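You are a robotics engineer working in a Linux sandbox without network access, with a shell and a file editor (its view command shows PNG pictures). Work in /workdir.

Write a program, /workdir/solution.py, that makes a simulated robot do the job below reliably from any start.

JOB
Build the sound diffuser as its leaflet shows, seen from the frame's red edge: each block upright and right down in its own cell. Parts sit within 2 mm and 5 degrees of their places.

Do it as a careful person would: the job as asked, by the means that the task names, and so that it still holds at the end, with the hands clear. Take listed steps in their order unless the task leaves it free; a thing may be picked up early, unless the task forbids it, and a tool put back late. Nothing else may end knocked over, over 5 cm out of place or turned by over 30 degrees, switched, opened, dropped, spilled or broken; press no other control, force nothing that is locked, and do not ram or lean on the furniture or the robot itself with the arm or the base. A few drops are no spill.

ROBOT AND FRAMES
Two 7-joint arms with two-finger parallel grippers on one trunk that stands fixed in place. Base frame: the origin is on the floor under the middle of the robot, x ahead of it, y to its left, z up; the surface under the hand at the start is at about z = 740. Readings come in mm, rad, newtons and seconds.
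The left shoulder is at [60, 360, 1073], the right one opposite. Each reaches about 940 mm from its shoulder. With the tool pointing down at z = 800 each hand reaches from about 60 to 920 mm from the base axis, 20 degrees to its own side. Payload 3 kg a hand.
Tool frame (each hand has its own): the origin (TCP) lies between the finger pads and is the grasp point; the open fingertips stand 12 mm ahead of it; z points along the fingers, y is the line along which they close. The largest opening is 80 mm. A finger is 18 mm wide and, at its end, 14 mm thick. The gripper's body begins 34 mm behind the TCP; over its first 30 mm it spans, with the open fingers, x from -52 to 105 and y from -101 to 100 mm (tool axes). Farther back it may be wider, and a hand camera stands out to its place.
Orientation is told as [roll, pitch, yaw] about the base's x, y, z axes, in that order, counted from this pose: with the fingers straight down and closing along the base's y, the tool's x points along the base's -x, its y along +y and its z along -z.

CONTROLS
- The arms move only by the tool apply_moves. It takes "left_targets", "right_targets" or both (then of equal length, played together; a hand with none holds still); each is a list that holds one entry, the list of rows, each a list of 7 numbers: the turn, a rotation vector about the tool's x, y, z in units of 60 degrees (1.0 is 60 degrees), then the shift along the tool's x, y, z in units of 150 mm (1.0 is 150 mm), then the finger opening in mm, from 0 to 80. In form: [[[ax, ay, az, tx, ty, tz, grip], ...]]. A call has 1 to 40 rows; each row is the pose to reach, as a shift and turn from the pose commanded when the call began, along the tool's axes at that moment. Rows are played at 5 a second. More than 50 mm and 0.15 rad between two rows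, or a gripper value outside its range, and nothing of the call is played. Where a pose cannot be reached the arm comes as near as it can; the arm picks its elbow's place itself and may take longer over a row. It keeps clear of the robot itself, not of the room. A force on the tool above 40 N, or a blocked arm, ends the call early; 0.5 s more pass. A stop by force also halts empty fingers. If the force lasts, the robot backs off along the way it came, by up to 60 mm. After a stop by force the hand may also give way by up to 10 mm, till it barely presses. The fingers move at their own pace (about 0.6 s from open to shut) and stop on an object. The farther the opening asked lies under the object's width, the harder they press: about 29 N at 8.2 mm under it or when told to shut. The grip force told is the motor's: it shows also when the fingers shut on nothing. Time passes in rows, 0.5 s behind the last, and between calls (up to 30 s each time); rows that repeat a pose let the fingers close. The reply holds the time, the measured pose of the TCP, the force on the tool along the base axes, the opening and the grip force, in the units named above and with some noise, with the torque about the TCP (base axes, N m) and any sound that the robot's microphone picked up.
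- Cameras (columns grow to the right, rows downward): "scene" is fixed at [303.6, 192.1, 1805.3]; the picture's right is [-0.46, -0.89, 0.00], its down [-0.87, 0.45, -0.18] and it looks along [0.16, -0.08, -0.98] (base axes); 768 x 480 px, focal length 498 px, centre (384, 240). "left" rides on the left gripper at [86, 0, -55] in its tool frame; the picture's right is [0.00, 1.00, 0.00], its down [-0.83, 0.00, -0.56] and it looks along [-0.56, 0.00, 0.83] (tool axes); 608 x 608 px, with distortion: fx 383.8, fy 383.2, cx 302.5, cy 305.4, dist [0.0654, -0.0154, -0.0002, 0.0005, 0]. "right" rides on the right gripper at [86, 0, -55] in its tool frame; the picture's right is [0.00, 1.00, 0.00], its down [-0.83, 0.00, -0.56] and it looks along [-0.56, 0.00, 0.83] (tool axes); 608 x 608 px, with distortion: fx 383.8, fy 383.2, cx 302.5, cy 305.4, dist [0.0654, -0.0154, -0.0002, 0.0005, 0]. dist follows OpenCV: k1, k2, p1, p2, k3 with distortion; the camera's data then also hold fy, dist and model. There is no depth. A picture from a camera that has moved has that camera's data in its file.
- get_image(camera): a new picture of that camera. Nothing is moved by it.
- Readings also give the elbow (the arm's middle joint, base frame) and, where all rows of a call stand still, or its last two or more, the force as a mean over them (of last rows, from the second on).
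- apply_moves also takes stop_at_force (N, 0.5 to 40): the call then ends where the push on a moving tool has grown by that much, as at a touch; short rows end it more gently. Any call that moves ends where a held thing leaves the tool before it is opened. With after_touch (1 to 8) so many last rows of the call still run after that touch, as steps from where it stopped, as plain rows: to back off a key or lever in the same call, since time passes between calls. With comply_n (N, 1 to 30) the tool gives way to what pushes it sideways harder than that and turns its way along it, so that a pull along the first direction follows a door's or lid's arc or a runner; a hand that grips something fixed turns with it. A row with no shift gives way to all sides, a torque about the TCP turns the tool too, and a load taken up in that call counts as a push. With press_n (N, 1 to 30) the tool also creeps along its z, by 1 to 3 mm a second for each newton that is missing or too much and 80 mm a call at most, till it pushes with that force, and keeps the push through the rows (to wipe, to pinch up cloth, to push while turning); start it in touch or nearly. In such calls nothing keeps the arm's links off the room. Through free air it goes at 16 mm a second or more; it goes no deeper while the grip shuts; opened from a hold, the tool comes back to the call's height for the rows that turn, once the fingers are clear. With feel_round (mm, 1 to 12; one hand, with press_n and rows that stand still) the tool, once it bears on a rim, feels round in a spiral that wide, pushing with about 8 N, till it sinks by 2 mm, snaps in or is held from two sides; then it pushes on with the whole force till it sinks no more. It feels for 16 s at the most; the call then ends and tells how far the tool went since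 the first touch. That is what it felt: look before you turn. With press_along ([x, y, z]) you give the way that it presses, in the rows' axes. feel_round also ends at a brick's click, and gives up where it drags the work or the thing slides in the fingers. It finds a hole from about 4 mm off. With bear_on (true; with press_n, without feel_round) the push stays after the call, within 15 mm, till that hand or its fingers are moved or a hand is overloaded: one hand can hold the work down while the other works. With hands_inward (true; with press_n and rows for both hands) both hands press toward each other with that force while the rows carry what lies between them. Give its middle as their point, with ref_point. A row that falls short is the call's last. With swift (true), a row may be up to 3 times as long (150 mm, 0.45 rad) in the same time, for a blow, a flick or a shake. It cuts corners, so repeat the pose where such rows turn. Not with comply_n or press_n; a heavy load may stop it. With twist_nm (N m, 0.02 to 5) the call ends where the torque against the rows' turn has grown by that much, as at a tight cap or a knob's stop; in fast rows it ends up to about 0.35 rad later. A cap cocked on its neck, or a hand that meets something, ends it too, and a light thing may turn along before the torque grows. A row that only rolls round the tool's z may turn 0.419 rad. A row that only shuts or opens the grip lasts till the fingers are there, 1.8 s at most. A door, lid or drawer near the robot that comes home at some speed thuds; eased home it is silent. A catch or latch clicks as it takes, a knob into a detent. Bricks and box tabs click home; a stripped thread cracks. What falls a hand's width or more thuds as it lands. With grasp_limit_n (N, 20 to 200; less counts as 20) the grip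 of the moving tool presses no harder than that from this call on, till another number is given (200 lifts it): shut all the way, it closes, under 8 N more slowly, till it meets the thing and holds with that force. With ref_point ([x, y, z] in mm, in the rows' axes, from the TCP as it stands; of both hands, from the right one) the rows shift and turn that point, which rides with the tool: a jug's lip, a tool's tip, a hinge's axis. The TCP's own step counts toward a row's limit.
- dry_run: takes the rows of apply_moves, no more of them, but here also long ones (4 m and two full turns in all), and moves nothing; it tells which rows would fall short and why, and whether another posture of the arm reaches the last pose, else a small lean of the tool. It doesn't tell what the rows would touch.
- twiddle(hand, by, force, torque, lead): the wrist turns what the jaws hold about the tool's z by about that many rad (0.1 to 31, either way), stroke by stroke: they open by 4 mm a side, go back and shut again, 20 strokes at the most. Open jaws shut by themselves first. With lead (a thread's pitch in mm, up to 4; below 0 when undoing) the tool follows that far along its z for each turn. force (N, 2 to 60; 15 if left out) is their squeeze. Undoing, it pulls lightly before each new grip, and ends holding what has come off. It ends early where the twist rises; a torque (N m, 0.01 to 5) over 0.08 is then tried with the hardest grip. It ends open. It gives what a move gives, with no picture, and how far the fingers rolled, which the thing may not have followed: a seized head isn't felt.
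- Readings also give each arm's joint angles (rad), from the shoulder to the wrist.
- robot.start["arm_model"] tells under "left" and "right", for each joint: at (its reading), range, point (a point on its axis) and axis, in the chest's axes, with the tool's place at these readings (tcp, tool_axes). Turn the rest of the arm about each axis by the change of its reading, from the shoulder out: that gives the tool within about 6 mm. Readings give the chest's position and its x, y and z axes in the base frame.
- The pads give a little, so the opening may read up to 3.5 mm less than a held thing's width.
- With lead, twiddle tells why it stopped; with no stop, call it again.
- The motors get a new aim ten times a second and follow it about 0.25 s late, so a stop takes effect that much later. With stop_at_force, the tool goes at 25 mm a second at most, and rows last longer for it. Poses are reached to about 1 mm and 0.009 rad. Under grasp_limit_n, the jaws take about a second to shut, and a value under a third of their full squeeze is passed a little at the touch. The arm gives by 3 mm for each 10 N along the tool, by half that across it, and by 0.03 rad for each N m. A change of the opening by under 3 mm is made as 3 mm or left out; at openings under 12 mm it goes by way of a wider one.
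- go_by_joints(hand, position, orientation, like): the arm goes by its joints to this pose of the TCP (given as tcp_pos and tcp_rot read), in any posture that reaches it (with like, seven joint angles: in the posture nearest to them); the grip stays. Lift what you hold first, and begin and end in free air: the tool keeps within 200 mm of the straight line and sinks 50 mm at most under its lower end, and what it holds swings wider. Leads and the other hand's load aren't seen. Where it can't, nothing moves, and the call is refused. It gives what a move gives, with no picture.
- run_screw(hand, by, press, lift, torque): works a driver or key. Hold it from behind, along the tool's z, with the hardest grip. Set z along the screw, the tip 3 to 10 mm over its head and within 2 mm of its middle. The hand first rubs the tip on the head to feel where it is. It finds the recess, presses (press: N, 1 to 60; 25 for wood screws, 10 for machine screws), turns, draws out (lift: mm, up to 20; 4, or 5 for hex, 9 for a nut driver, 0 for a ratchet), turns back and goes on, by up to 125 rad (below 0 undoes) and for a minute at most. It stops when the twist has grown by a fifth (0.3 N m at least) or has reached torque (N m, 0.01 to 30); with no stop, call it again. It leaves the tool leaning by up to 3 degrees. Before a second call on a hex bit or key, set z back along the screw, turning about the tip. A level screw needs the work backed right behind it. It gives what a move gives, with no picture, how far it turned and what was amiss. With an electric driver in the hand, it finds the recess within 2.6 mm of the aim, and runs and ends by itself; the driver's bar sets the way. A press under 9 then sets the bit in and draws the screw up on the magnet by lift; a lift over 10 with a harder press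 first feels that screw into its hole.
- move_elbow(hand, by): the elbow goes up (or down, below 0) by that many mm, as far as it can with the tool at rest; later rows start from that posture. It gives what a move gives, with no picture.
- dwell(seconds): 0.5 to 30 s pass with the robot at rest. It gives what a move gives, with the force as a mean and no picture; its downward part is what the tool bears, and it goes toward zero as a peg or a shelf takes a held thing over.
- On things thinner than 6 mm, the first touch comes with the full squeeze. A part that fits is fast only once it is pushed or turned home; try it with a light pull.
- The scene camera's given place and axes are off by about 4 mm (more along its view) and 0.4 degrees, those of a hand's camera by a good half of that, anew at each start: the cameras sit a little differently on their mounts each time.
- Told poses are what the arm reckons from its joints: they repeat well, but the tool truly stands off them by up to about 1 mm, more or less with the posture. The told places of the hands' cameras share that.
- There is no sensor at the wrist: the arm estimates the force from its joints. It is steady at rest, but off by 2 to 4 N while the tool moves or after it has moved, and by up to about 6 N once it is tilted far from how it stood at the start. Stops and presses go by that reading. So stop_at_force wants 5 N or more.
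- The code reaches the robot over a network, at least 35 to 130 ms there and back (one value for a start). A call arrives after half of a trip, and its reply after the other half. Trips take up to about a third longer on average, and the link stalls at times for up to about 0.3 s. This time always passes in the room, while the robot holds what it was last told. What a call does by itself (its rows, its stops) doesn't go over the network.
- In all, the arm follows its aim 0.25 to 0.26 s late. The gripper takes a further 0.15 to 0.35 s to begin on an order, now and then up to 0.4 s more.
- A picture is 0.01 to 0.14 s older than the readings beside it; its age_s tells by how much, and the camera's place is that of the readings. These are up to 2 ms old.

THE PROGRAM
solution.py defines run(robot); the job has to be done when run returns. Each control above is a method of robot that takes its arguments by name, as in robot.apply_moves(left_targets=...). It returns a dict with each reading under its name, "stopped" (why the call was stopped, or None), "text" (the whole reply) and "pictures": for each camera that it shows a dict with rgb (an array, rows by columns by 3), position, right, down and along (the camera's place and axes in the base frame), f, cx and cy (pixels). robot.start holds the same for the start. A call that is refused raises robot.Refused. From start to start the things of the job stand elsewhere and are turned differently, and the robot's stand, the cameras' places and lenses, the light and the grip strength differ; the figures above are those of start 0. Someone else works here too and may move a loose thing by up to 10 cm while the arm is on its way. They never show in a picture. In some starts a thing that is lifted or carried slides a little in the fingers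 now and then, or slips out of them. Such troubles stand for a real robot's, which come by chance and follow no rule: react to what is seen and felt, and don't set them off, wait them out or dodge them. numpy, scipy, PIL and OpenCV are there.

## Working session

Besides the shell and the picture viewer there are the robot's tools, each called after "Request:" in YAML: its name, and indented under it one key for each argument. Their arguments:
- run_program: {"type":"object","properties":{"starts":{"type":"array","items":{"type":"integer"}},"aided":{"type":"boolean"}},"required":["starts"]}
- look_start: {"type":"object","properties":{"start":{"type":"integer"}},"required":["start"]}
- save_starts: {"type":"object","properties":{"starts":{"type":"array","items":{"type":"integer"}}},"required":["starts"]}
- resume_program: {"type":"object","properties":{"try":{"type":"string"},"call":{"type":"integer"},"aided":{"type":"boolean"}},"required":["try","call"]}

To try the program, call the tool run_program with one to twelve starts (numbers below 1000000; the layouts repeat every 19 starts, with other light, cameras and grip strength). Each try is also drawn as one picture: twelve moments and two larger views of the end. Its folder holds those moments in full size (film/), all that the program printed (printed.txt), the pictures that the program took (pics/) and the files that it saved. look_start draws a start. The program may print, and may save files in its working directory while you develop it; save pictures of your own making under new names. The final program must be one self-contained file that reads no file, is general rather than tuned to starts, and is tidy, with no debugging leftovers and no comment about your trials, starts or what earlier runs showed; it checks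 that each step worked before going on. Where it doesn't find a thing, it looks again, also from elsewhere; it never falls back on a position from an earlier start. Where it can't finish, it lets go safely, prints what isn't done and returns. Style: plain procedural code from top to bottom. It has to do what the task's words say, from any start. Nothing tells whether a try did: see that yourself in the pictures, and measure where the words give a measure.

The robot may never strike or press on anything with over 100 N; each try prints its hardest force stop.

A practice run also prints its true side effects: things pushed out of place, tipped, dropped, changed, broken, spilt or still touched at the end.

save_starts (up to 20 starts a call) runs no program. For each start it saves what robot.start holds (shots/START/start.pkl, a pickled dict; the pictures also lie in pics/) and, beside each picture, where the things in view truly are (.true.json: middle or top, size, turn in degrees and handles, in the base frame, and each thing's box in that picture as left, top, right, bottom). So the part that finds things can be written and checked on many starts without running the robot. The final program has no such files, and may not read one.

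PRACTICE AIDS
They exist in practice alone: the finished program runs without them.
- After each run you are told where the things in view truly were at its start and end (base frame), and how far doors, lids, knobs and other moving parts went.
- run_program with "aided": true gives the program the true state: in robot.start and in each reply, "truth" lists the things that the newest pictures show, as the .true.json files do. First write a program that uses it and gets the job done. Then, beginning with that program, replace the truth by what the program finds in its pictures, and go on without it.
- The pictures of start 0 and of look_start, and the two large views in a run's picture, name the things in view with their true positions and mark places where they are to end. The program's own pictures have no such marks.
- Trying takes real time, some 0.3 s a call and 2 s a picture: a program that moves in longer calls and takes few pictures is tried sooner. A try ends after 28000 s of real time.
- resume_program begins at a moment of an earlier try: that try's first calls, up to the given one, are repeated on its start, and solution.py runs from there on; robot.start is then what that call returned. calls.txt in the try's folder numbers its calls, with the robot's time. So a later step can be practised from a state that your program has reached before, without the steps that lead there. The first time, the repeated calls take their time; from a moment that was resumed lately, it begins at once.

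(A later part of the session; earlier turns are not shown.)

```bash
cd /workdir; wc -l src/*.py; cat src/c_blocks.py
```

```text
  458 src/a_base.py
   95 src/b_frame.py
  205 src/c_blocks.py
   59 src/d_leaflet.py
  370 src/e_scene.py
  232 src/f_plan.py
  199 src/g_act.py
   49 src/h_run.py
 1667 total


# ---------------------------------------------------------------- finding blocks

def half_size(colour):
    return np.array([SIDE, SIDE, HEIGHT[colour]]) / 2


def box_of(block):
    return block["pose"], half_size(block["colour"])


def lean(matrix):
    """The angle between a block's long axis and the vertical."""
    return np.degrees(np.arccos(min(abs(matrix[2, 2]), 1.0)))


def colour_shares(log_rgb):
    """How much each pixel looks like each block colour, from 0 to 1, in the order of HEIGHT."""
    def ramp(value, zero, one):
        return np.clip((value - zero) / (one - zero), 0, 1)

    red, blue = log_rgb[..., 0] - log_rgb[..., 1], log_rgb[..., 2] - log_rgb[..., 1]
    ruddy, warm, light = red + blue / 2, red - blue, log_rgb.max(-1)
    reddish = ramp(ruddy, 0.07, 0.14) * ramp(ruddy, 0.55, 0.42)
    neutral = ramp(ruddy, -0.18, -0.1) * ramp(ruddy, 0.16, 0.1)
    shares = [neutral * ramp(warm, 0.75, 0.6) * ramp(blue, -0.03, -0.1) * ramp(light, 3.5, 3.9),
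              reddish * ramp(warm, 0.9, 1.1),
              ramp(blue - red, -0.2, -0.07) * ramp(blue, -0.2, -0.1) * ramp(red, -0.55, -0.4),
              reddish * ramp(warm, 1.25, 1.1) * ramp(warm, 0.4, 0.5) * ramp(light, 5.45, 5.25)]
    return np.stack(shares, -1).astype(np.float32)


def colour_map(view):
    if "colours" not in view:
        view["colours"] = colour_shares(cv2.GaussianBlur(view["log"], (0, 0), 1.0))
    return view["colours"]


def box_edges(box, half, eye, spacing=5.0):
    """Points on those rounded edges of a box that face the eye, in the box's own frame.

    Gives the points, their directions, and which of them lie on the outline.
    """
    eye = apply(np.linalg.inv(box), eye)
    points, along, outline = [], [], []
    for axis, first, second in itertools.product(range(3), (-1, 1), (-1, 1)):
        direction, normal_a, normal_b = np.roll(np.eye(3), -axis, 0) * [[1], [first], [second]]
        faces = int(eye @ normal_a > half @ abs(normal_a)) + int(eye @ normal_b > half @ abs(normal_b))
        if faces:
            core = (normal_a + normal_b) * (half - BEVEL)
            bulge = unit(normal_a + normal_b if faces == 2 else np.cross(direction, eye - core))
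            steps = np.linspace(4 - half[axis], half[axis] - 4, int(2 * half[axis] / spacing))
            points += list(core + BEVEL * bulge * np.sign(bulge @ core) + steps[:, None] * direction)
            along += [direction] * len(steps)
            outline += [faces == 1] * len(steps)
    return np.array(points).reshape(-1, 3), np.array(along).reshape(-1, 3), np.array(outline, bool)


def match_box(view, box, half, others, reach):
    """The box's edges that the view shows: own points, pixels, weighted normals; and how many were looked for."""
    own, along, outline = box_edges(box, half, view["camera"][:3, 3])
    in_sight = ~hidden(view, apply(box, own), others)
    own, along, outline = own[in_sight], along[in_sight], outline[in_sight]
    pixels, normals, strength = find_edges(view, apply(box, own), along @ box[:3, :3].T, reach)
    keep = strength > 0.05
    weights = np.where(outline, 1.0, 0.5) * np.minimum(strength / 0.15, 1)
    return own[keep], pixels[keep], (normals * weights[:, None])[keep], len(own)


def fit_box(views, box, half, others, spread, reaches=(6, 4, 2.5, 2)):
    """The box's pose as the views have it, and the share of edges that fit. The other boxes may hide it in part."""
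    views = [view for view in views if not hidden(view, apply(box, body_points(half, 0)), others).all()]
    return fit_edges(views, box, lambda view, placed, reach: match_box(view, placed, half, others, reach),
                     spread, reaches)


def short_axis(view, box, half, others):
    """Which axis of a near cube is its short one, from the sides of its top face in a view from straight above."""
    own, pixels, normals, _ = match_box(view, box, half, others, 7)
    vertical = np.abs(box[2, :3]).argmax()
    on_top = own[:, vertical] * np.sign(box[2, vertical]) > half[vertical] - 3
    sides = 2 * half
    for axis, sign in itertools.product(set(range(3)) - {vertical}, (-1, 1)):
        edge = on_top & (sign * own[:, axis] > half[axis] - 3)
        if edge.any():
            model, wider = (project(view, apply(box, own[edge] + step * sign * np.eye(3)[axis])) for step in (0, 1))
            off, per_mm = (((places - model) * normals[edge]).sum(1) for places in (pixels[edge], wider))
            sides[axis] += np.median(off / per_mm)
    sides[vertical] = np.delete(sides, vertical).max() - 1
    return sides.argmin()


def slopes(view):
    """How much the picture changes to the right and downward, in parts of its level."""
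    return [cv2.Sobel(view["rgb"], -1, *order) / view["level"] for order in ((1, 0), (0, 1))]


def edge_maps(view, colour):
    """How strong the edges at this colour are, for six directions in the picture."""
    across, down = slopes(view)
    at_colour = cv2.dilate(colour_map(view)[..., list(HEIGHT).index(colour)], np.ones((5, 5), np.uint8))
    maps = []
    for angle in np.radians(np.arange(0, 180, 30), dtype=np.float32):
        strength = (np.linalg.norm(down * np.cos(angle) - across * np.sin(angle), axis=-1)
                    - np.linalg.norm(across * np.cos(angle) + down * np.sin(angle), axis=-1))
        maps.append(cv2.GaussianBlur(np.clip(strength, 0, 0.5) * at_colour, (0, 0), 2.0) - 0.08)
    return np.array(maps)


def snap_to_edges(views, block, others):
    """A few poses near the block's, shifted and turned to where the nearest views show most edges of its colour."""
    box, half = box_of(block)
    angles = np.linspace(-0.7, 0.7, 9)
    tilts = angles if is_near_cube(block) else angles / 2
    turns = box[:3, :3] @ Rotation.from_rotvec(list(itertools.product(tilts, tilts, angles))).as_matrix()
    shifts = np.array(list(itertools.product(range(-12, 13, 3), repeat=3)))
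    edges = [np.roll(np.eye(3), -axis, 0) * [[1], [first], [second]] for axis in range(3) for first in (-1, 1)
             for second in (-1, 1)]
    own = np.array([[(share * along + a + b) * (half - 0.5), along, a, b] for along, a, b in edges
                    for share in (-0.7, -0.25, 0.25, 0.7)])
    offsets, along, *normals = np.einsum("rij,pkj->kpri", turns, own)
    points, scores = box[:3, 3] + offsets, np.zeros((len(turns), len(shifts)), np.float32)
    views = [view for view in views if not hidden(view, box[None, :3, 3], [])[0]]
    for view in sorted(views, key=lambda view: distance(view["camera"], box))[:6]:
        maps, pixels = edge_maps(view, block["colour"]), project(view, points)
        is_seen = (((view["camera"][:3, 3] - points) * normals).sum(-1) > 0).any(0) & ~hidden(view, points, others)
        directions = np.round(heading(project(view, points + along) - pixels) / 30) % 6
        places = (directions * maps[0].size + np.round(pixels) @ [1, maps.shape[2]]).astype(int)
        moved = project(view, box[:3, 3] + shifts) - project(view, box[:3, 3])
        steps = (np.round(moved) @ [1, maps.shape[2]]).astype(int)
        for place, seen in zip(places, is_seen):
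            scores[seen] += maps.take(place[seen, None] + steps, mode="clip")
    poses = []
    for _ in range(3):
        k, n = np.unravel_index(scores.argmax(), scores.shape)
        poses.append(pose(box[:3, 3] + shifts[n], turns[k]))
        scores[np.ix_(np.abs(turns - turns[k]).max((1, 2)) < 0.25, np.abs(shifts - shifts[n]).max(1) < 7)] = -np.inf
    return poses


def body_points(half, inset):
    """Points along a box's edges and on its faces, drawn in by inset."""
    steps = [np.linspace(-1, 1, count) for count in (3, 3, max(3, int(half[2] / 9)))]
    grid = np.array(list(itertools.product(*steps)))
    return grid[np.abs(grid).max(1) > 0.99] * (half - inset)


def colour_share(views, block, others):
    """The share of the block's visible body that shows its colour, or None if too little of it is in sight."""
    points = apply(block["pose"], body_points(half_size(block["colour"]), 4))
    channel = list(HEIGHT).index(block["colour"])
    seen = np.concatenate([sample(colour_map(view), project(view, points))[~hidden(view, points, others), channel]
                           for view in views])
    return seen.mean() if len(seen) >= 10 else None


def colour_hull(views, corner, size, known, leaflet):
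    """For each 4 mm cube of a space, how well the views agree that an unknown block of each colour fills it.

    A last channel tells how well they agree that an edge runs through it.
    """
    grid = np.float32(apply(corner, 4.0 * np.moveaxis(np.indices(np.int32(size) // 4), 0, -1)))
    total, count = np.zeros((2, *grid.shape[:3], 5), np.float32)
    colours = [block["colour"] for block in known] + ["white"] + [None] * 6
    own_colours = np.float32([[own == colour for colour in HEIGHT] for own in colours])
    for view in views:
        camera, shares = view["camera"].astype(np.float32), colour_map(view)[::2, ::2]
        rays = rays_through(view, 2.0 * np.indices(shares.shape[:2])[::-1].transpose(1, 2, 0))
        depths = entries(view, apply(camera, rays), [*map(box_of, known), leaflet], 3.0)
        explained = shares * own_colours[depths.argmin(0)] * (depths.min(0) < 1e6)[..., None]
        against = 1 - np.minimum((shares - explained).sum(-1, keepdims=True), 1) - explained
        slope = np.linalg.norm(cv2.GaussianBlur(np.dstack(slopes(view)), (0, 0), 2.0)[::2, ::2], axis=-1)
        edges = np.clip(2.5 * slope - 1, -0.5, 0.5)
        votes = np.dstack([shares - explained - 1.5 * against, edges])
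        weights = np.dstack([(0.3 + 0.7 * np.maximum(shares, against)) * (1 - explained), np.ones_like(edges)])
        pixels = project(view, grid, camera) / 2
        in_front = (grid - camera[:3, 3]) @ camera[:3, 2] < sample(cv2.erode(np.float32(depths.min(0)), None), pixels)
        total += sample(votes, pixels) * in_front[..., None]
        count += sample(weights, pixels) * in_front[..., None]
    return total / np.maximum(count, 2.0)


def hull_guesses(hull, colour, rotations, height):
    """The poses, counted from the hull's corner, in which a block of this colour fills it best; best first."""
    field, edges = (np.pad(hull[..., channel], 20, constant_values=-0.3)
                    for channel in (list(HEIGHT).index(colour), -1))
    cubes, half = np.argwhere(field > 0.3), half_size(colour)
    if height is None:
        lump = (uniform_filter(field, 7) - 0.7 * uniform_filter(np.maximum(field, 0), 17)
                + uniform_filter(edges, 11) - uniform_filter(edges, 5))
        cubes = cubes[np.argsort(-lump[tuple(cubes.T)])[:4000]]
    else:
        cubes = cubes[cubes[:, 2] == round(height / 4) + 20]
    strides, surface = np.array(field.strides) // field.itemsize, body_points(half, 0)
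    rim = surface[np.isclose(np.abs(surface), half).sum(1) > 1]
    terms = ((field, body_points(half, 3)), (-0.5 * np.maximum(field, 0), body_points(half, -7)),
             (edges, rim), (-0.5 * edges, body_points(half, 12)))
    middles = (cubes @ strides)[:, None]
    scores = np.array([sum(values.take(middles + np.round(points @ rotation.T / 4).astype(int) @ strides).mean(1)
                           for values, points in terms) for rotation in rotations])
    while scores.max(initial=0) > 0.1:
        k, n = np.unravel_index(scores.argmax(), scores.shape)
        yield pose((cubes[n] - 20) * 4.0, rotations[k])
        scores[:, np.linalg.norm(cubes - cubes[n], axis=1) < 5] = 0
```

```bash
cd /workdir; cat src/h_run.py; cat dev/t47.py; cat dev/build.sh
```

```text
# ---------------------------------------------------------------- the job

def build(job):
    """Does the leaflet's steps in their order. Gives the reason why it couldn't go on, or None."""
    if not find_frame(job):
        return "the frame wasn't found"
    if not read_leaflet(job):
        return "the leaflet's plan couldn't be read"
    survey(job)
    just_surveyed = True
    for _ in range(4 * len(CELLS)):
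        wanted = {job["plan"][cell] for cell in open_cells(job)}
        colour = next((colour for colour in HEIGHT if colour in wanted), None)
        transfer = colour and next_transfer(job, colour)
        if not transfer and just_surveyed:
            return colour and f"no {colour} block was found that a hand can take and set in"
        if transfer:  #DBG
            log(job, "TRANSFER", transfer[0], show(transfer[1]), "grasp", transfer[2][:3, 3], "yaw", round(yaw_of(transfer[1]["pose"] @ transfer[2])), "tilt", round(lean(transfer[2])), "to", cell_of(job, {**transfer[1], "pose": transfer[3]}) or (transfer[3][:3, 3], round(lean(transfer[3]))), round(yaw_of(transfer[3] @ transfer[2])))  #DBG
        just_surveyed = not (transfer and transfer_block(job, *transfer))
        if just_surveyed:
            survey(job)
    return "too many moves failed"


def run(robot):
    job = {"robot": robot, "reading": robot.start, "hand": "left", "held": None, "plan": {},
           "blocks": [], "ground": [], "fixtures": [], "failed": []}
    job["shoulder"] = {hand: np.add(robot.start["chest position"], robot.start["arm_model"][hand]["point"][0])
                       for hand in HANDS}
    job["correction"] = {hand: np.eye(4) for hand in HANDS}
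    job["aim"] = {hand: tool_pose(job, hand) for hand in HANDS}
    job["grip"] = {hand: OPEN for hand in HANDS}
    job["mount"] = {hand: np.linalg.inv(job["aim"][hand]) @ camera_pose(robot.start["pictures"][hand])
                    for hand in HANDS}
    job["cast"] = {hand: np.zeros(3) for hand in HANDS}
    try:
        trouble = build(job)
    except robot.Refused as refusal:
        trouble = f"the robot refused a call ({refusal})"
        put_down_here(job, job["hand"])
    for hand in HANDS:
        park(job, hand)
    if trouble:
        print(f"Not finished: {trouble}. Cells still to fill, as (row from the red edge, column from the right):",
              open_cells(job))
    else:
        print("The diffuser is built.")
from common import *
import resource,common,tracemalloc
def rss(): return resource.getrusage(resource.RUSAGE_SELF).ru_maxrss//1024
print('start',rss())
R=Run(sys.argv[1]); tag,n,job,(k,)=R.states[int(sys.argv[2])]
views=[R.view(i) for i in range(n-k+1,n+1)]; print('views',k,rss())
common.log=lambda *a:None
common.look_from_above=lambda *a:True
tracemalloc.start()
def wrap(name):
    f=getattr(common,name)
    def g(*a,**kw):
        tracemalloc.reset_peak(); base=tracemalloc.get_traced_memory()[0]; t=time.process_time(); r=f(*a,**kw)
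        print(name,'peak +%d MB'%((tracemalloc.get_traced_memory()[1]-base)>>20),'base',base>>20,'%.1fs'%(time.process_time()-t),'rss',rss()); return r
    setattr(common,name,g)
for name in ('colour_hull','standing_blocks','fallen_blocks','follow_frame','measure_mat'): wrap(name)
common.measure_mat(job,views); common.follow_frame(job,views); update_blocks(job,views)
#!/bin/bash
cd /workdir
if [ "$1" = final ]; then cat src/*.py | grep -v '#DBG$' > solution.py; else cat src/*.py dev/debug.py $1 > solution.py; fi
python3 -c "import ast;ast.parse(open('/workdir/solution.py').read())" && wc -l solution.py
```

```bash
cd /workdir; cat src/a_base.py
```

```text
"""Builds the sound diffuser: reads the leaflet's plan and sets each block into its cell.

Lengths are in mm. A pose is a 4 x 4 matrix in the base frame. A block's own z is its long axis.
The frame's own x points away from its red edge, and its origin is the middle of its top.
"""
import itertools

import cv2
import numpy as np
from scipy.ndimage import uniform_filter
from scipy.spatial.transform import Rotation

# The parts. The colours stand in the order of the leaflet's steps.
HEIGHT = {"white": 36.0, "orange": 64.0, "blue": 92.0, "brown": 120.0}
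SIDE, BEVEL = 38.0, 2.0
ROWS, COLUMNS = 3, 6
PITCH, DIVIDER, RIM, CELL_DEPTH = 42.25, 3.0, 10.0, 13.0
FRAME_HALF = np.array([ROWS, COLUMNS]) * PITCH / 2 - DIVIDER / 2 + RIM
CELLS = list(itertools.product(range(ROWS), range(COLUMNS)))
TABLE_Z, MAT_THICKNESS, FRAME_HEIGHT = 740.0, 10.0, 22.0

# The robot.
HANDS = {"right": -1, "left": 1}
TOOL_DOWN = np.diag([-1.0, 1.0, -1.0])
WRIST_BACK, WRIST_OFFSET, FULL_STRETCH = 207.0, 88.0, 700.0
OPEN, AJAR, SHUT = 80.0, 48.0, 0.0
PLUMB = 23.0  # the tool's pitch, in degrees, for a view straight down past the fingers

# The way of working.
TOUCH = 8.0  # the force, in N, at which a careful move stops
CARRY_GAP = 22.0  # kept free around the hand and its load on the way
RISING_SPOTS = ([(-120, y, -30) for y in range(-180, 181, 60)] + [(-155, y, -30) for y in range(-90, 91, 60)]
                + [(-40, -190, -30), (-40, 190, -30)])  # around the frame, in its axes
SURE = 0.7  # the share of fitting edges from which a block counts as found
SEARCH_OFFSETS = [(0, 0), (0, 0), (-1.1, 0), (1.1, 0), (0, 1.1), (0, -1.1),  # tried in turn over a cell
                  (-1.4, 1.4), (-1.4, -1.4), (1.4, 1.4), (1.4, -1.4), (-2.3, 0), (2.3, 0)]

UP = np.array([0.0, 0.0, 1.0])
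QUARTER_TURNS = Rotation.create_group("O").as_matrix()


# ---------------------------------------------------------------- geometry

def pose(position=(0, 0, 0), rotation=np.eye(3)):
    matrix = np.eye(4)
    matrix[:3, :3], matrix[:3, 3] = rotation, position
    return matrix


def turn(axes, degrees):
    return Rotation.from_euler(axes, degrees, degrees=True).as_matrix()


def nudge(step):
    """The pose for a shift step[:3] and a rotation vector step[3:]."""
    return pose(step[:3], cv2.Rodrigues(np.array(step[3:], float))[0])


def shifted(matrix, offset):
    return pose(matrix[:3, 3] + offset, matrix[:3, :3])


def apply(matrix, points):
    return np.asarray(points) @ matrix[:3, :3].T + matrix[:3, 3]


def unit(vectors):
    return vectors / (np.linalg.norm(vectors, axis=-1, keepdims=True) + 1e-12)


def angle_between(first, second):
    return np.degrees(Rotation.from_matrix(first[:3, :3].T @ second[:3, :3]).magnitude())


def heading(vectors):
    return np.degrees(np.arctan2(vectors[..., 1], vectors[..., 0]))


def distance(first, second):
    return np.linalg.norm(first[..., :3, 3] - second[..., :3, 3], axis=-1)


def lowest(box):
    return box[0][2, 3] - np.abs(box[0][2, :3]) @ box[1]


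def highest(box):
    return box[0][2, 3] + np.abs(box[0][2, :3]) @ box[1]


def box_between(matrix, low, high):
    """A box, as its pose and half size, from two corners in the axes of matrix."""
    return matrix @ pose(np.add(low, high) / 2), np.abs(np.subtract(high, low)) / 2


def gaps_to(boxes, others):
    """For each of the others, its least gap to the boxes, taken along separating axes; below 0 they overlap."""
    if not others:
        return np.zeros(0)
    (poses, halves), (other_poses, other_halves) = (map(np.array, zip(*group)) for group in (boxes, others))
    relative = np.linalg.inv(poses)[:, None] @ other_poses
    theirs = relative[..., :3, :3].swapaxes(-1, -2)
    own = np.broadcast_to(np.eye(3), theirs.shape)
    crossed = np.cross(own[..., None, :], theirs[..., None, :, :]).reshape(len(boxes), -1, 9, 3)
    axes = unit(np.concatenate([own, theirs, crossed + 1e-6], -2))
    gaps = (np.abs(axes @ relative[..., :3, 3:]) - np.abs(axes) @ halves[:, None, :, None]
            - np.abs(axes @ relative[..., :3, :3]) @ other_halves[:, :, None])
    return gaps.max(-2).min(0)[:, 0]


def clearance(boxes, others):
    return gaps_to(boxes, others).min(initial=np.inf)


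def cell_middle(cell):
    return np.array([(cell[0] - (ROWS - 1) / 2) * PITCH, (cell[1] - (COLUMNS - 1) / 2) * PITCH, 0.0])


def solve(residuals, x, robust_count, scale):
    """One Gauss-Newton step from x; the first robust_count residuals count less where they lie far out."""
    error = residuals(x)
    jacobian = np.stack([(residuals(x + 1e-4 * e) - error) / 1e-4 for e in np.eye(len(x))], 1)
    weight, step = np.ones(len(error)), np.zeros(len(x))
    for widening in (4, 2, 1, 1, 1):
        left = (error + jacobian @ step)[:robust_count]
        weight[:robust_count] = 1 / (1 + (left / (widening * scale)) ** 2)
        step = -np.linalg.solve(jacobian.T @ (jacobian * weight[:, None]), jacobian.T @ (weight * error))
    return x + step


# ---------------------------------------------------------------- moving

def tool_pose(job, hand):
    """The tool's pose as read, corrected so that both arms have the frame at the same place."""
    reading = job["reading"]
    rotation = Rotation.from_euler("xyz", reading[hand + "_tcp_rot"]).as_matrix() @ TOOL_DOWN
    return job["correction"][hand] @ pose(reading[hand + "_tcp_pos"], rotation)


def stretch(job, hand, tools):
    """How far the wrist has to be from the shoulder for these poses of the tool."""
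    axis = tools[..., :3, 2]
    reach = tools[..., :3, 3] - WRIST_BACK * axis - job["shoulder"][hand]
    return np.hypot(np.linalg.norm(np.cross(reach, axis), axis=-1) - WRIST_OFFSET, (reach * axis).sum(-1))


def yaw_of(tools):
    return (heading(tools[..., :3, 1]) + 90) % 360 - 180


def finger_boxes(tool, opening):
    """Each finger as three boxes that grow thicker from its tip to its root."""
    return [box_between(tool, (-x, side * (opening / 2 + inner), back), (x, side * (opening / 2 + outer), front))
            for side in (-1, 1)
            for x, inner, outer, back, front in ((9, 0, 14, -8, 12), (10, 0, 19, -14, -8), (10.5, 3, 27, -46, -14))]


def body_boxes(tool):
    """The gripper's body, the camera, the flange, and the wrist with its housings on whichever side they may be."""
    parts = (((-52, -101, -110), (52, 101, -34)), ((52, -30, -110), (110, 30, -34)),
             ((-60, -60, -150), (60, 60, -110)), ((-120, -120, -260), (120, 120, -150)))
    return [box_between(tool, low, high) for low, high in parts]


def way_up(tool):
    """The steepest direction in which the fingers slide along the faces of what is between them."""
    return unit(UP - tool[2, 1] * tool[:3, 1])


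def hand_and_load(tool, opening, load):
    """All boxes that move with the tool; those of the load are given in the tool's axes."""
    return finger_boxes(tool, opening) + body_boxes(tool) + [(tool @ box, half) for box, half in load]


def raised(tool, load, level):
    """The tool's pose, lifted till nothing of the hand and its load is under the level."""
    bottom, direction = min(map(lowest, hand_and_load(tool, OPEN, load))), UP if load else way_up(tool)
    return shifted(tool, direction * max(level - bottom, 0) / max(direction[2], 0.5))


def free_level(job):
    """A level above all blocks, wherever they may stand."""
    return max([TABLE_Z + MAT_THICKNESS + max(HEIGHT.values())]
               + list(map(highest, other_boxes(job, job["held"])))) + CARRY_GAP


def hop(job, start, goal, load):
    """Waypoints that rise from start and end above goal. The empty hand goes high, a load only as high as it must."""
    top, obstacles = free_level(job), other_boxes(job, job["held"]) + job["ground"]
    for level in [*np.arange(TABLE_Z + MAT_THICKNESS + CARRY_GAP + 5, top, 10.0), top] if load else [top]:
        first, last = raised(start, load, level), raised(goal, load, level)
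        middle = pose((first[:3, 3] + last[:3, 3]) / 2, turn("z", (yaw_of(last) - yaw_of(first)) / 2) @ first[:3, :3])
        way = [first, raised(middle, load, level), last]
        if level == top or all(clearance(hand_and_load(tool, AJAR, load), obstacles) > CARRY_GAP
                               for tool in [first] + steps_through(first, way[1:], 25.0)):
            return way


def exposure(job, start, way, load):
    """The harm that a load's fall might do on this way.

    It grows with the load's height, and near the table's edge, the frame and the loose blocks.
    """
    boxes = [(tool @ box, half) for tool in steps_through(start, way, 20.0) for box, half in load]
    middles = np.array([box[:3, 3] for box, _ in boxes])
    own = apply(np.linalg.inv(job["mat axes"]), middles)[:, :2]
    gaps = [own[:, 0] - job["mat"][0], np.linalg.norm(np.maximum(np.abs(own) - FRAME_HALF, 0), axis=1) + SIDE]
    gaps += [np.linalg.norm((middles - block["pose"][:3, 3])[:, :2], axis=1)
             for block in job["blocks"] if block is not job["held"] and not is_built_in(job, block)]
    heights = np.array(list(map(lowest, boxes))) - TABLE_Z
    return (0.1 + (heights / 100) ** 2 * (1 + 12 * np.exp(np.divide(gaps, -40)).sum(0))).sum()


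def route(job, start, goal, load):
    """Waypoints from start to above goal. A load may first go low to a spot by the frame, and rise only there."""
    ways = [hop(job, start, goal, load)]
    if not load or distance(ways[0][0], ways[0][-1]) < 40:
        return ways[0]
    for spot, end in itertools.product(apply(job["mat axes"], RISING_SPOTS), (start, goal)):
        low = hop(job, start, pose(spot, end[:3, :3]), load)
        if clearance(body_boxes(low[-1]), job["fixtures"]) > CARRY_GAP:
            ways.append(low + hop(job, low[-1], goal, load))
    return min(ways, key=lambda way: exposure(job, start, way, load))


def row_for(relative, grip):
    return [*map(float, Rotation.from_matrix(relative[:3, :3]).as_rotvec() / (np.pi / 3)),
            *map(float, relative[:3, 3] / 150), float(grip)]


def steps_through(start, goals, step):
    """Poses that lead from start through the goals along straight lines, in steps that a row can take."""
    steps = []
    for last, goal in zip([start] + goals, goals):
        shift = goal[:3, 3] - last[:3, 3]
        swing = Rotation.from_matrix(goal[:3, :3] @ last[:3, :3].T).as_rotvec()
        count = int(np.ceil(max(np.linalg.norm(shift) / step, np.linalg.norm(swing) / 0.13) - 1e-3))
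        steps += [pose(last[:3, 3] + k / count * shift,
                       Rotation.from_rotvec(k / count * swing).as_matrix() @ last[:3, :3])
                  for k in range(1, count + 1)]
    return steps + goals[-1:]


def move(job, hand, goals, step=40.0, **options):
    """Moves the tool through the goals. Tells whether it arrived without a stop."""
    steps = steps_through(job["aim"][hand], goals, step)
    for first in range(0, len(steps), 40):
        part = steps[first:first + 40]
        rows = [row_for(np.linalg.inv(job["aim"][hand]) @ goal, job["grip"][hand]) for goal in part]
        job["reading"] = job["robot"].apply_moves(**{hand + "_targets": [rows]}, **options)
        stopped = job["reading"]["stopped"]
        if not stopped and distance(tool_pose(job, hand), part[-1]) > 3:
            log(job, "settling", hand, tool_pose(job, hand)[:3, 3] - part[-1][:3, 3])  #DBG
            job["reading"] = job["robot"].dwell(seconds=0.8)
        tool = tool_pose(job, hand)
        miss = max(distance(tool, part[-1]), 3 * angle_between(tool, part[-1]))
        job["aim"][hand] = tool if stopped or miss > 4 else part[-1]
        if stopped or miss > 4: log(job, "move ended", hand, (stopped or "")[:75], tool[:3, 3] - part[-1][:3, 3], angle_between(tool, part[-1]))  #DBG
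        if stopped or miss > 8:
            return False
    return True


def set_grip(job, hand, opening):
    job["grip"][hand] = opening
    job["reading"] = job["robot"].apply_moves(**{hand + "_targets": [[row_for(np.eye(4), opening)]]})


def lift_elbow(job, hand):
    """Brings the elbow back up if it has drifted to a side, where it might meet the room."""
    tool, shoulder = job["aim"][hand], job["shoulder"][hand]
    sideways = unit(np.cross(UP, apply(tool, [0, 0, -WRIST_BACK]) - shoulder))
    if abs((job["reading"][hand + "_elbow"] - shoulder) @ sideways) > 90:
        before = job["reading"][hand + "_elbow"]  #DBG
        job["reading"] = job["robot"].move_elbow(hand=hand, by=300)
        log(job, "  elbow", hand, before, job["reading"][hand + "_elbow"], job["reading"]["stopped"], tool_pose(job, hand)[:3, 3] - tool[:3, 3])  #DBG


def rest_pose(hand):
    return pose([330, HANDS[hand] * 580, 1090], TOOL_DOWN)


def unwind(job, hand):
    """Takes an empty hand whose arm is at the end of a joint to its resting place, in its first posture."""
    robot = job["robot"]
    move(job, hand, [raised(job["aim"][hand], [], free_level(job) + 60)])
    try:
        job["reading"] = robot.go_by_joints(hand=hand, position=rest_pose(hand)[:3, 3].tolist(), orientation=[0, 0, 0],
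                                            like=robot.start[hand + "_joint angles"])
    except robot.Refused as refusal:
        print(f"The {hand} arm couldn't be unwound: {refusal}")
    job["aim"][hand] = tool_pose(job, hand)
    log(job, "  UNWOUND", hand, job["aim"][hand][:3, 3], job["reading"]["stopped"])  #DBG


def park(job, hand):
    if distance(job["aim"][hand], rest_pose(hand)) > 30:
        if not move(job, hand, route(job, job["aim"][hand], rest_pose(hand), [])):
            unwind(job, hand)
        lift_elbow(job, hand)


def make_room_for(job, hand):
    for other in HANDS:
        if other != hand:
            park(job, other)


def travel(job, hand, goal, load):
    """Takes the hand and its load over the blocks to above the goal. Tells whether it arrived."""
    make_room_for(job, hand)
    if move(job, hand, route(job, job["aim"][hand], goal, load), 20.0 if load else 40.0):
        return True
    if load:
        return False
    unwind(job, hand)
    return move(job, hand, route(job, job["aim"][hand], goal, load))


# ---------------------------------------------------------------- pictures

def camera_pose(picture):
    return pose(picture["position"], np.c_[picture["right"], picture["down"], picture["along"]])


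def make_view(picture, tool, mount, opening, cast):
    rgb = cv2.GaussianBlur(picture["rgb"].astype(np.float32), (0, 0), 0.7)
    return {"tool": tool, "camera": tool @ mount, "opening": opening,
            "rgb": rgb, "log": np.log(rgb + 12) - np.float32(cast), "level": cv2.GaussianBlur(rgb, (0, 0), 4) + 12,
            "focal": np.array([picture["f"], picture.get("fy", picture["f"])]),
            "centre": np.array([picture["cx"], picture["cy"]]),
            "distortion": np.array(picture.get("dist", np.zeros(5)), float)}


def take_view(job, hand):
    picture = job["robot"].get_image(camera=hand)["pictures"][hand]
    keep_picture(job, hand, picture)  #DBG
    return make_view(picture, tool_pose(job, hand), job["mount"][hand], job["reading"][hand + "_grip_width"],
                     job["cast"][hand])


def outlook(job, hand, target, away, pitch, yaw):
    """The tool's pose for a view of the target from that far away; at the pitch PLUMB, from straight above."""
    rotation = turn("yz", [pitch, yaw]) @ TOOL_DOWN
    return pose(target - rotation @ (job["mount"][hand][:3, 3] + away * turn("y", -PLUMB) @ UP), rotation)


def look_at(job, hand, *aspect):
    """Takes a view from an outlook, with the hand drawn in to the arm's reach."""
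    tool = outlook(job, hand, *aspect)
    while stretch(job, hand, tool) > FULL_STRETCH - 20:
        tool = shifted(tool, 10 * unit(job["shoulder"][hand] - tool[:3, 3]))
    job["hand"], job["grip"][hand] = hand, OPEN
    travel(job, hand, tool, [])
    lift_elbow(job, hand)
    return take_view(job, hand)


def project(view, points, camera=None):
    camera = view["camera"] if camera is None else camera
    local = (points - camera[:3, 3]) @ camera[:3, :3]
    depth = np.maximum(local[..., 2], 1.0)
    x, y = np.clip(local[..., 0] / depth, -1.5, 1.5), np.clip(local[..., 1] / depth, -1.5, 1.5)
    k1, k2, p1, p2, k3 = view["distortion"]
    r2 = x * x + y * y
    gain = 1 + r2 * (k1 + r2 * (k2 + r2 * k3))
    return view["centre"] + view["focal"] * np.stack([x * gain + 2 * p1 * x * y + p2 * (r2 + 2 * x * x),
                                                      y * gain + 2 * p2 * x * y + p1 * (r2 + 2 * y * y)], -1)


def sample(image, pixels):
    """The image's values at an array of (column, row) places; zero outside."""
    flat = np.asarray(pixels, np.float32).reshape(-1, 2)
    padded = np.pad(flat, ((0, 1024 - len(flat) % 1024), (0, 0))).reshape(-1, 1024, 2)
    values = cv2.remap(image, padded, None, cv2.INTER_LINEAR)
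    return values.reshape(-1, *image.shape[2:])[:len(flat)].reshape(pixels.shape[:-1] + image.shape[2:])


def plane_grid(low, high, z, step):
    x, y = np.meshgrid(np.arange(low[0], high[0], step), np.arange(low[1], high[1], step), indexing="ij")
    return np.stack([x, y, np.full_like(x, z)], -1)


def rays_through(view, pixels):
    """The points at depth 1, in the camera's axes, that these pixels show."""
    flat = cv2.undistortPoints(((pixels - view["centre"]) / view["focal"]).reshape(-1, 1, 2), np.eye(3),
                               view["distortion"])[:, 0]
    return np.c_[flat, np.ones(len(flat))].reshape(*pixels.shape[:-1], 3)


def entries(view, points, boxes, margin):
    """For the boxes and then the fingers, at what share of the way to each point the line of sight enters them."""
    shares = []
    for box, half in [*boxes, *((box, half + 2.5) for box, half in finger_boxes(view["tool"], view["opening"]))]:
        inverse = np.linalg.inv(box)
        eye = apply(inverse, view["camera"][:3, 3])
        ray = np.moveaxis(apply(inverse, points) - eye + 1e-9, -1, 0)
        ends = [((-size - start) / along, (size - start) / along)
                for size, start, along in zip(half + margin, eye, ray)]
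        enter, leave = np.max([np.minimum(*pair) for pair in ends], 0), np.min([np.maximum(*pair) for pair in ends], 0)
        shares.append(np.where((enter < leave) & (leave > 0), enter, 1e6))
    return np.array(shares)


def hidden(view, points, boxes):
    """Which points lie outside the picture, or behind the fingers or one of the boxes."""
    pixels = project(view, points)
    is_outside = ((pixels < 4) | (pixels > np.array(view["rgb"].shape[1::-1]) - 5)).any(-1)
    return is_outside | (entries(view, points, boxes, 1.5) < 1).any(0)


def find_edges(view, points, along, reach, outward=None):
    """Looks across each model edge for the picture's edge: its pixel, its normal and its strength.

    With outward given, only edges that grow darker that way count.
    """
    pixels = project(view, points)
    tangent = unit(project(view, points + along) - pixels)
    normal = tangent[:, ::-1] * [-1, 1]
    if outward is not None:
        normal *= np.sign(((project(view, points + outward) - pixels) * normal).sum(1))[:, None]
    offsets = np.arange(-reach - 1, reach + 1.1, 0.5)
    line = pixels[:, None] + offsets[None, :, None] * normal[:, None]
    profile = sum(sample(view["rgb"], line + k * tangent[:, None]) for k in (-3, -1.5, 0, 1.5, 3)) / 5
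    slope = (profile[:, :-4] - profile[:, 4:]) / (sample(view["level"], line[:, 2:-2]) + 1)
    contrast = np.sqrt((slope ** 2).mean(-1)) if outward is None else slope[..., 0]
    before, middle, after = contrast[:, :-2], contrast[:, 1:-1], contrast[:, 2:]
    peaks = np.where((middle >= before) & (middle > after), middle, 0)
    nearness = 1 / (1 + (offsets[3:-3] / reach) ** 2)
    best = np.arange(len(points)), (np.minimum(peaks, 0.1 + 0.3 * peaks) * nearness).argmax(1)
    vertex = 0.25 * (before[best] - after[best]) / np.minimum(before[best] - 2 * middle[best] + after[best], -1e-6)
    return pixels + (offsets[3:-3][best[1]] + np.clip(vertex, -0.5, 0.5))[:, None] * normal, normal, peaks[best]


def fit_edges(views, start, match, spread, reaches):
    """Fits a thing's pose to the edges that match(view, pose, reach) finds, looking less far each time.

    spread tells how far it may shift and turn along its own axes; several views may be a pixel or two off
    against each other. Gives the pose and the share of edges that fit.
    """
    spread = np.r_[spread, [0.5 if len(views) > 1 else 0.001] * (2 * len(views))]
    x = np.zeros(len(spread))

    def offset_views(x):
        return [{**view, "centre": view["centre"] + offset} for view, offset in zip(views, x[6:].reshape(-1, 2))]

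    def residuals(x):
        placed = start @ nudge(x[:6])
        return np.concatenate([((project(view, apply(placed, own)) - pixels) * normals).sum(1)
                               for view, (own, pixels, normals, _) in zip(offset_views(x), matches)] + [x / spread])

    for reach in reaches:
        matches = [match(view, start @ nudge(x[:6]), reach) for view in offset_views(x)]
        count = sum(len(found[0]) for found in matches)
        x = solve(residuals, x, count, max(0.4, reach / 5))
    tolerance = 0.45 + 110 / min([distance(view["camera"], start) for view in views] + [400])
    share = (np.abs(residuals(x)[:count]) < tolerance).sum() / max(sum(found[3] for found in matches), 20)
    return start @ nudge(x[:6]), share
```

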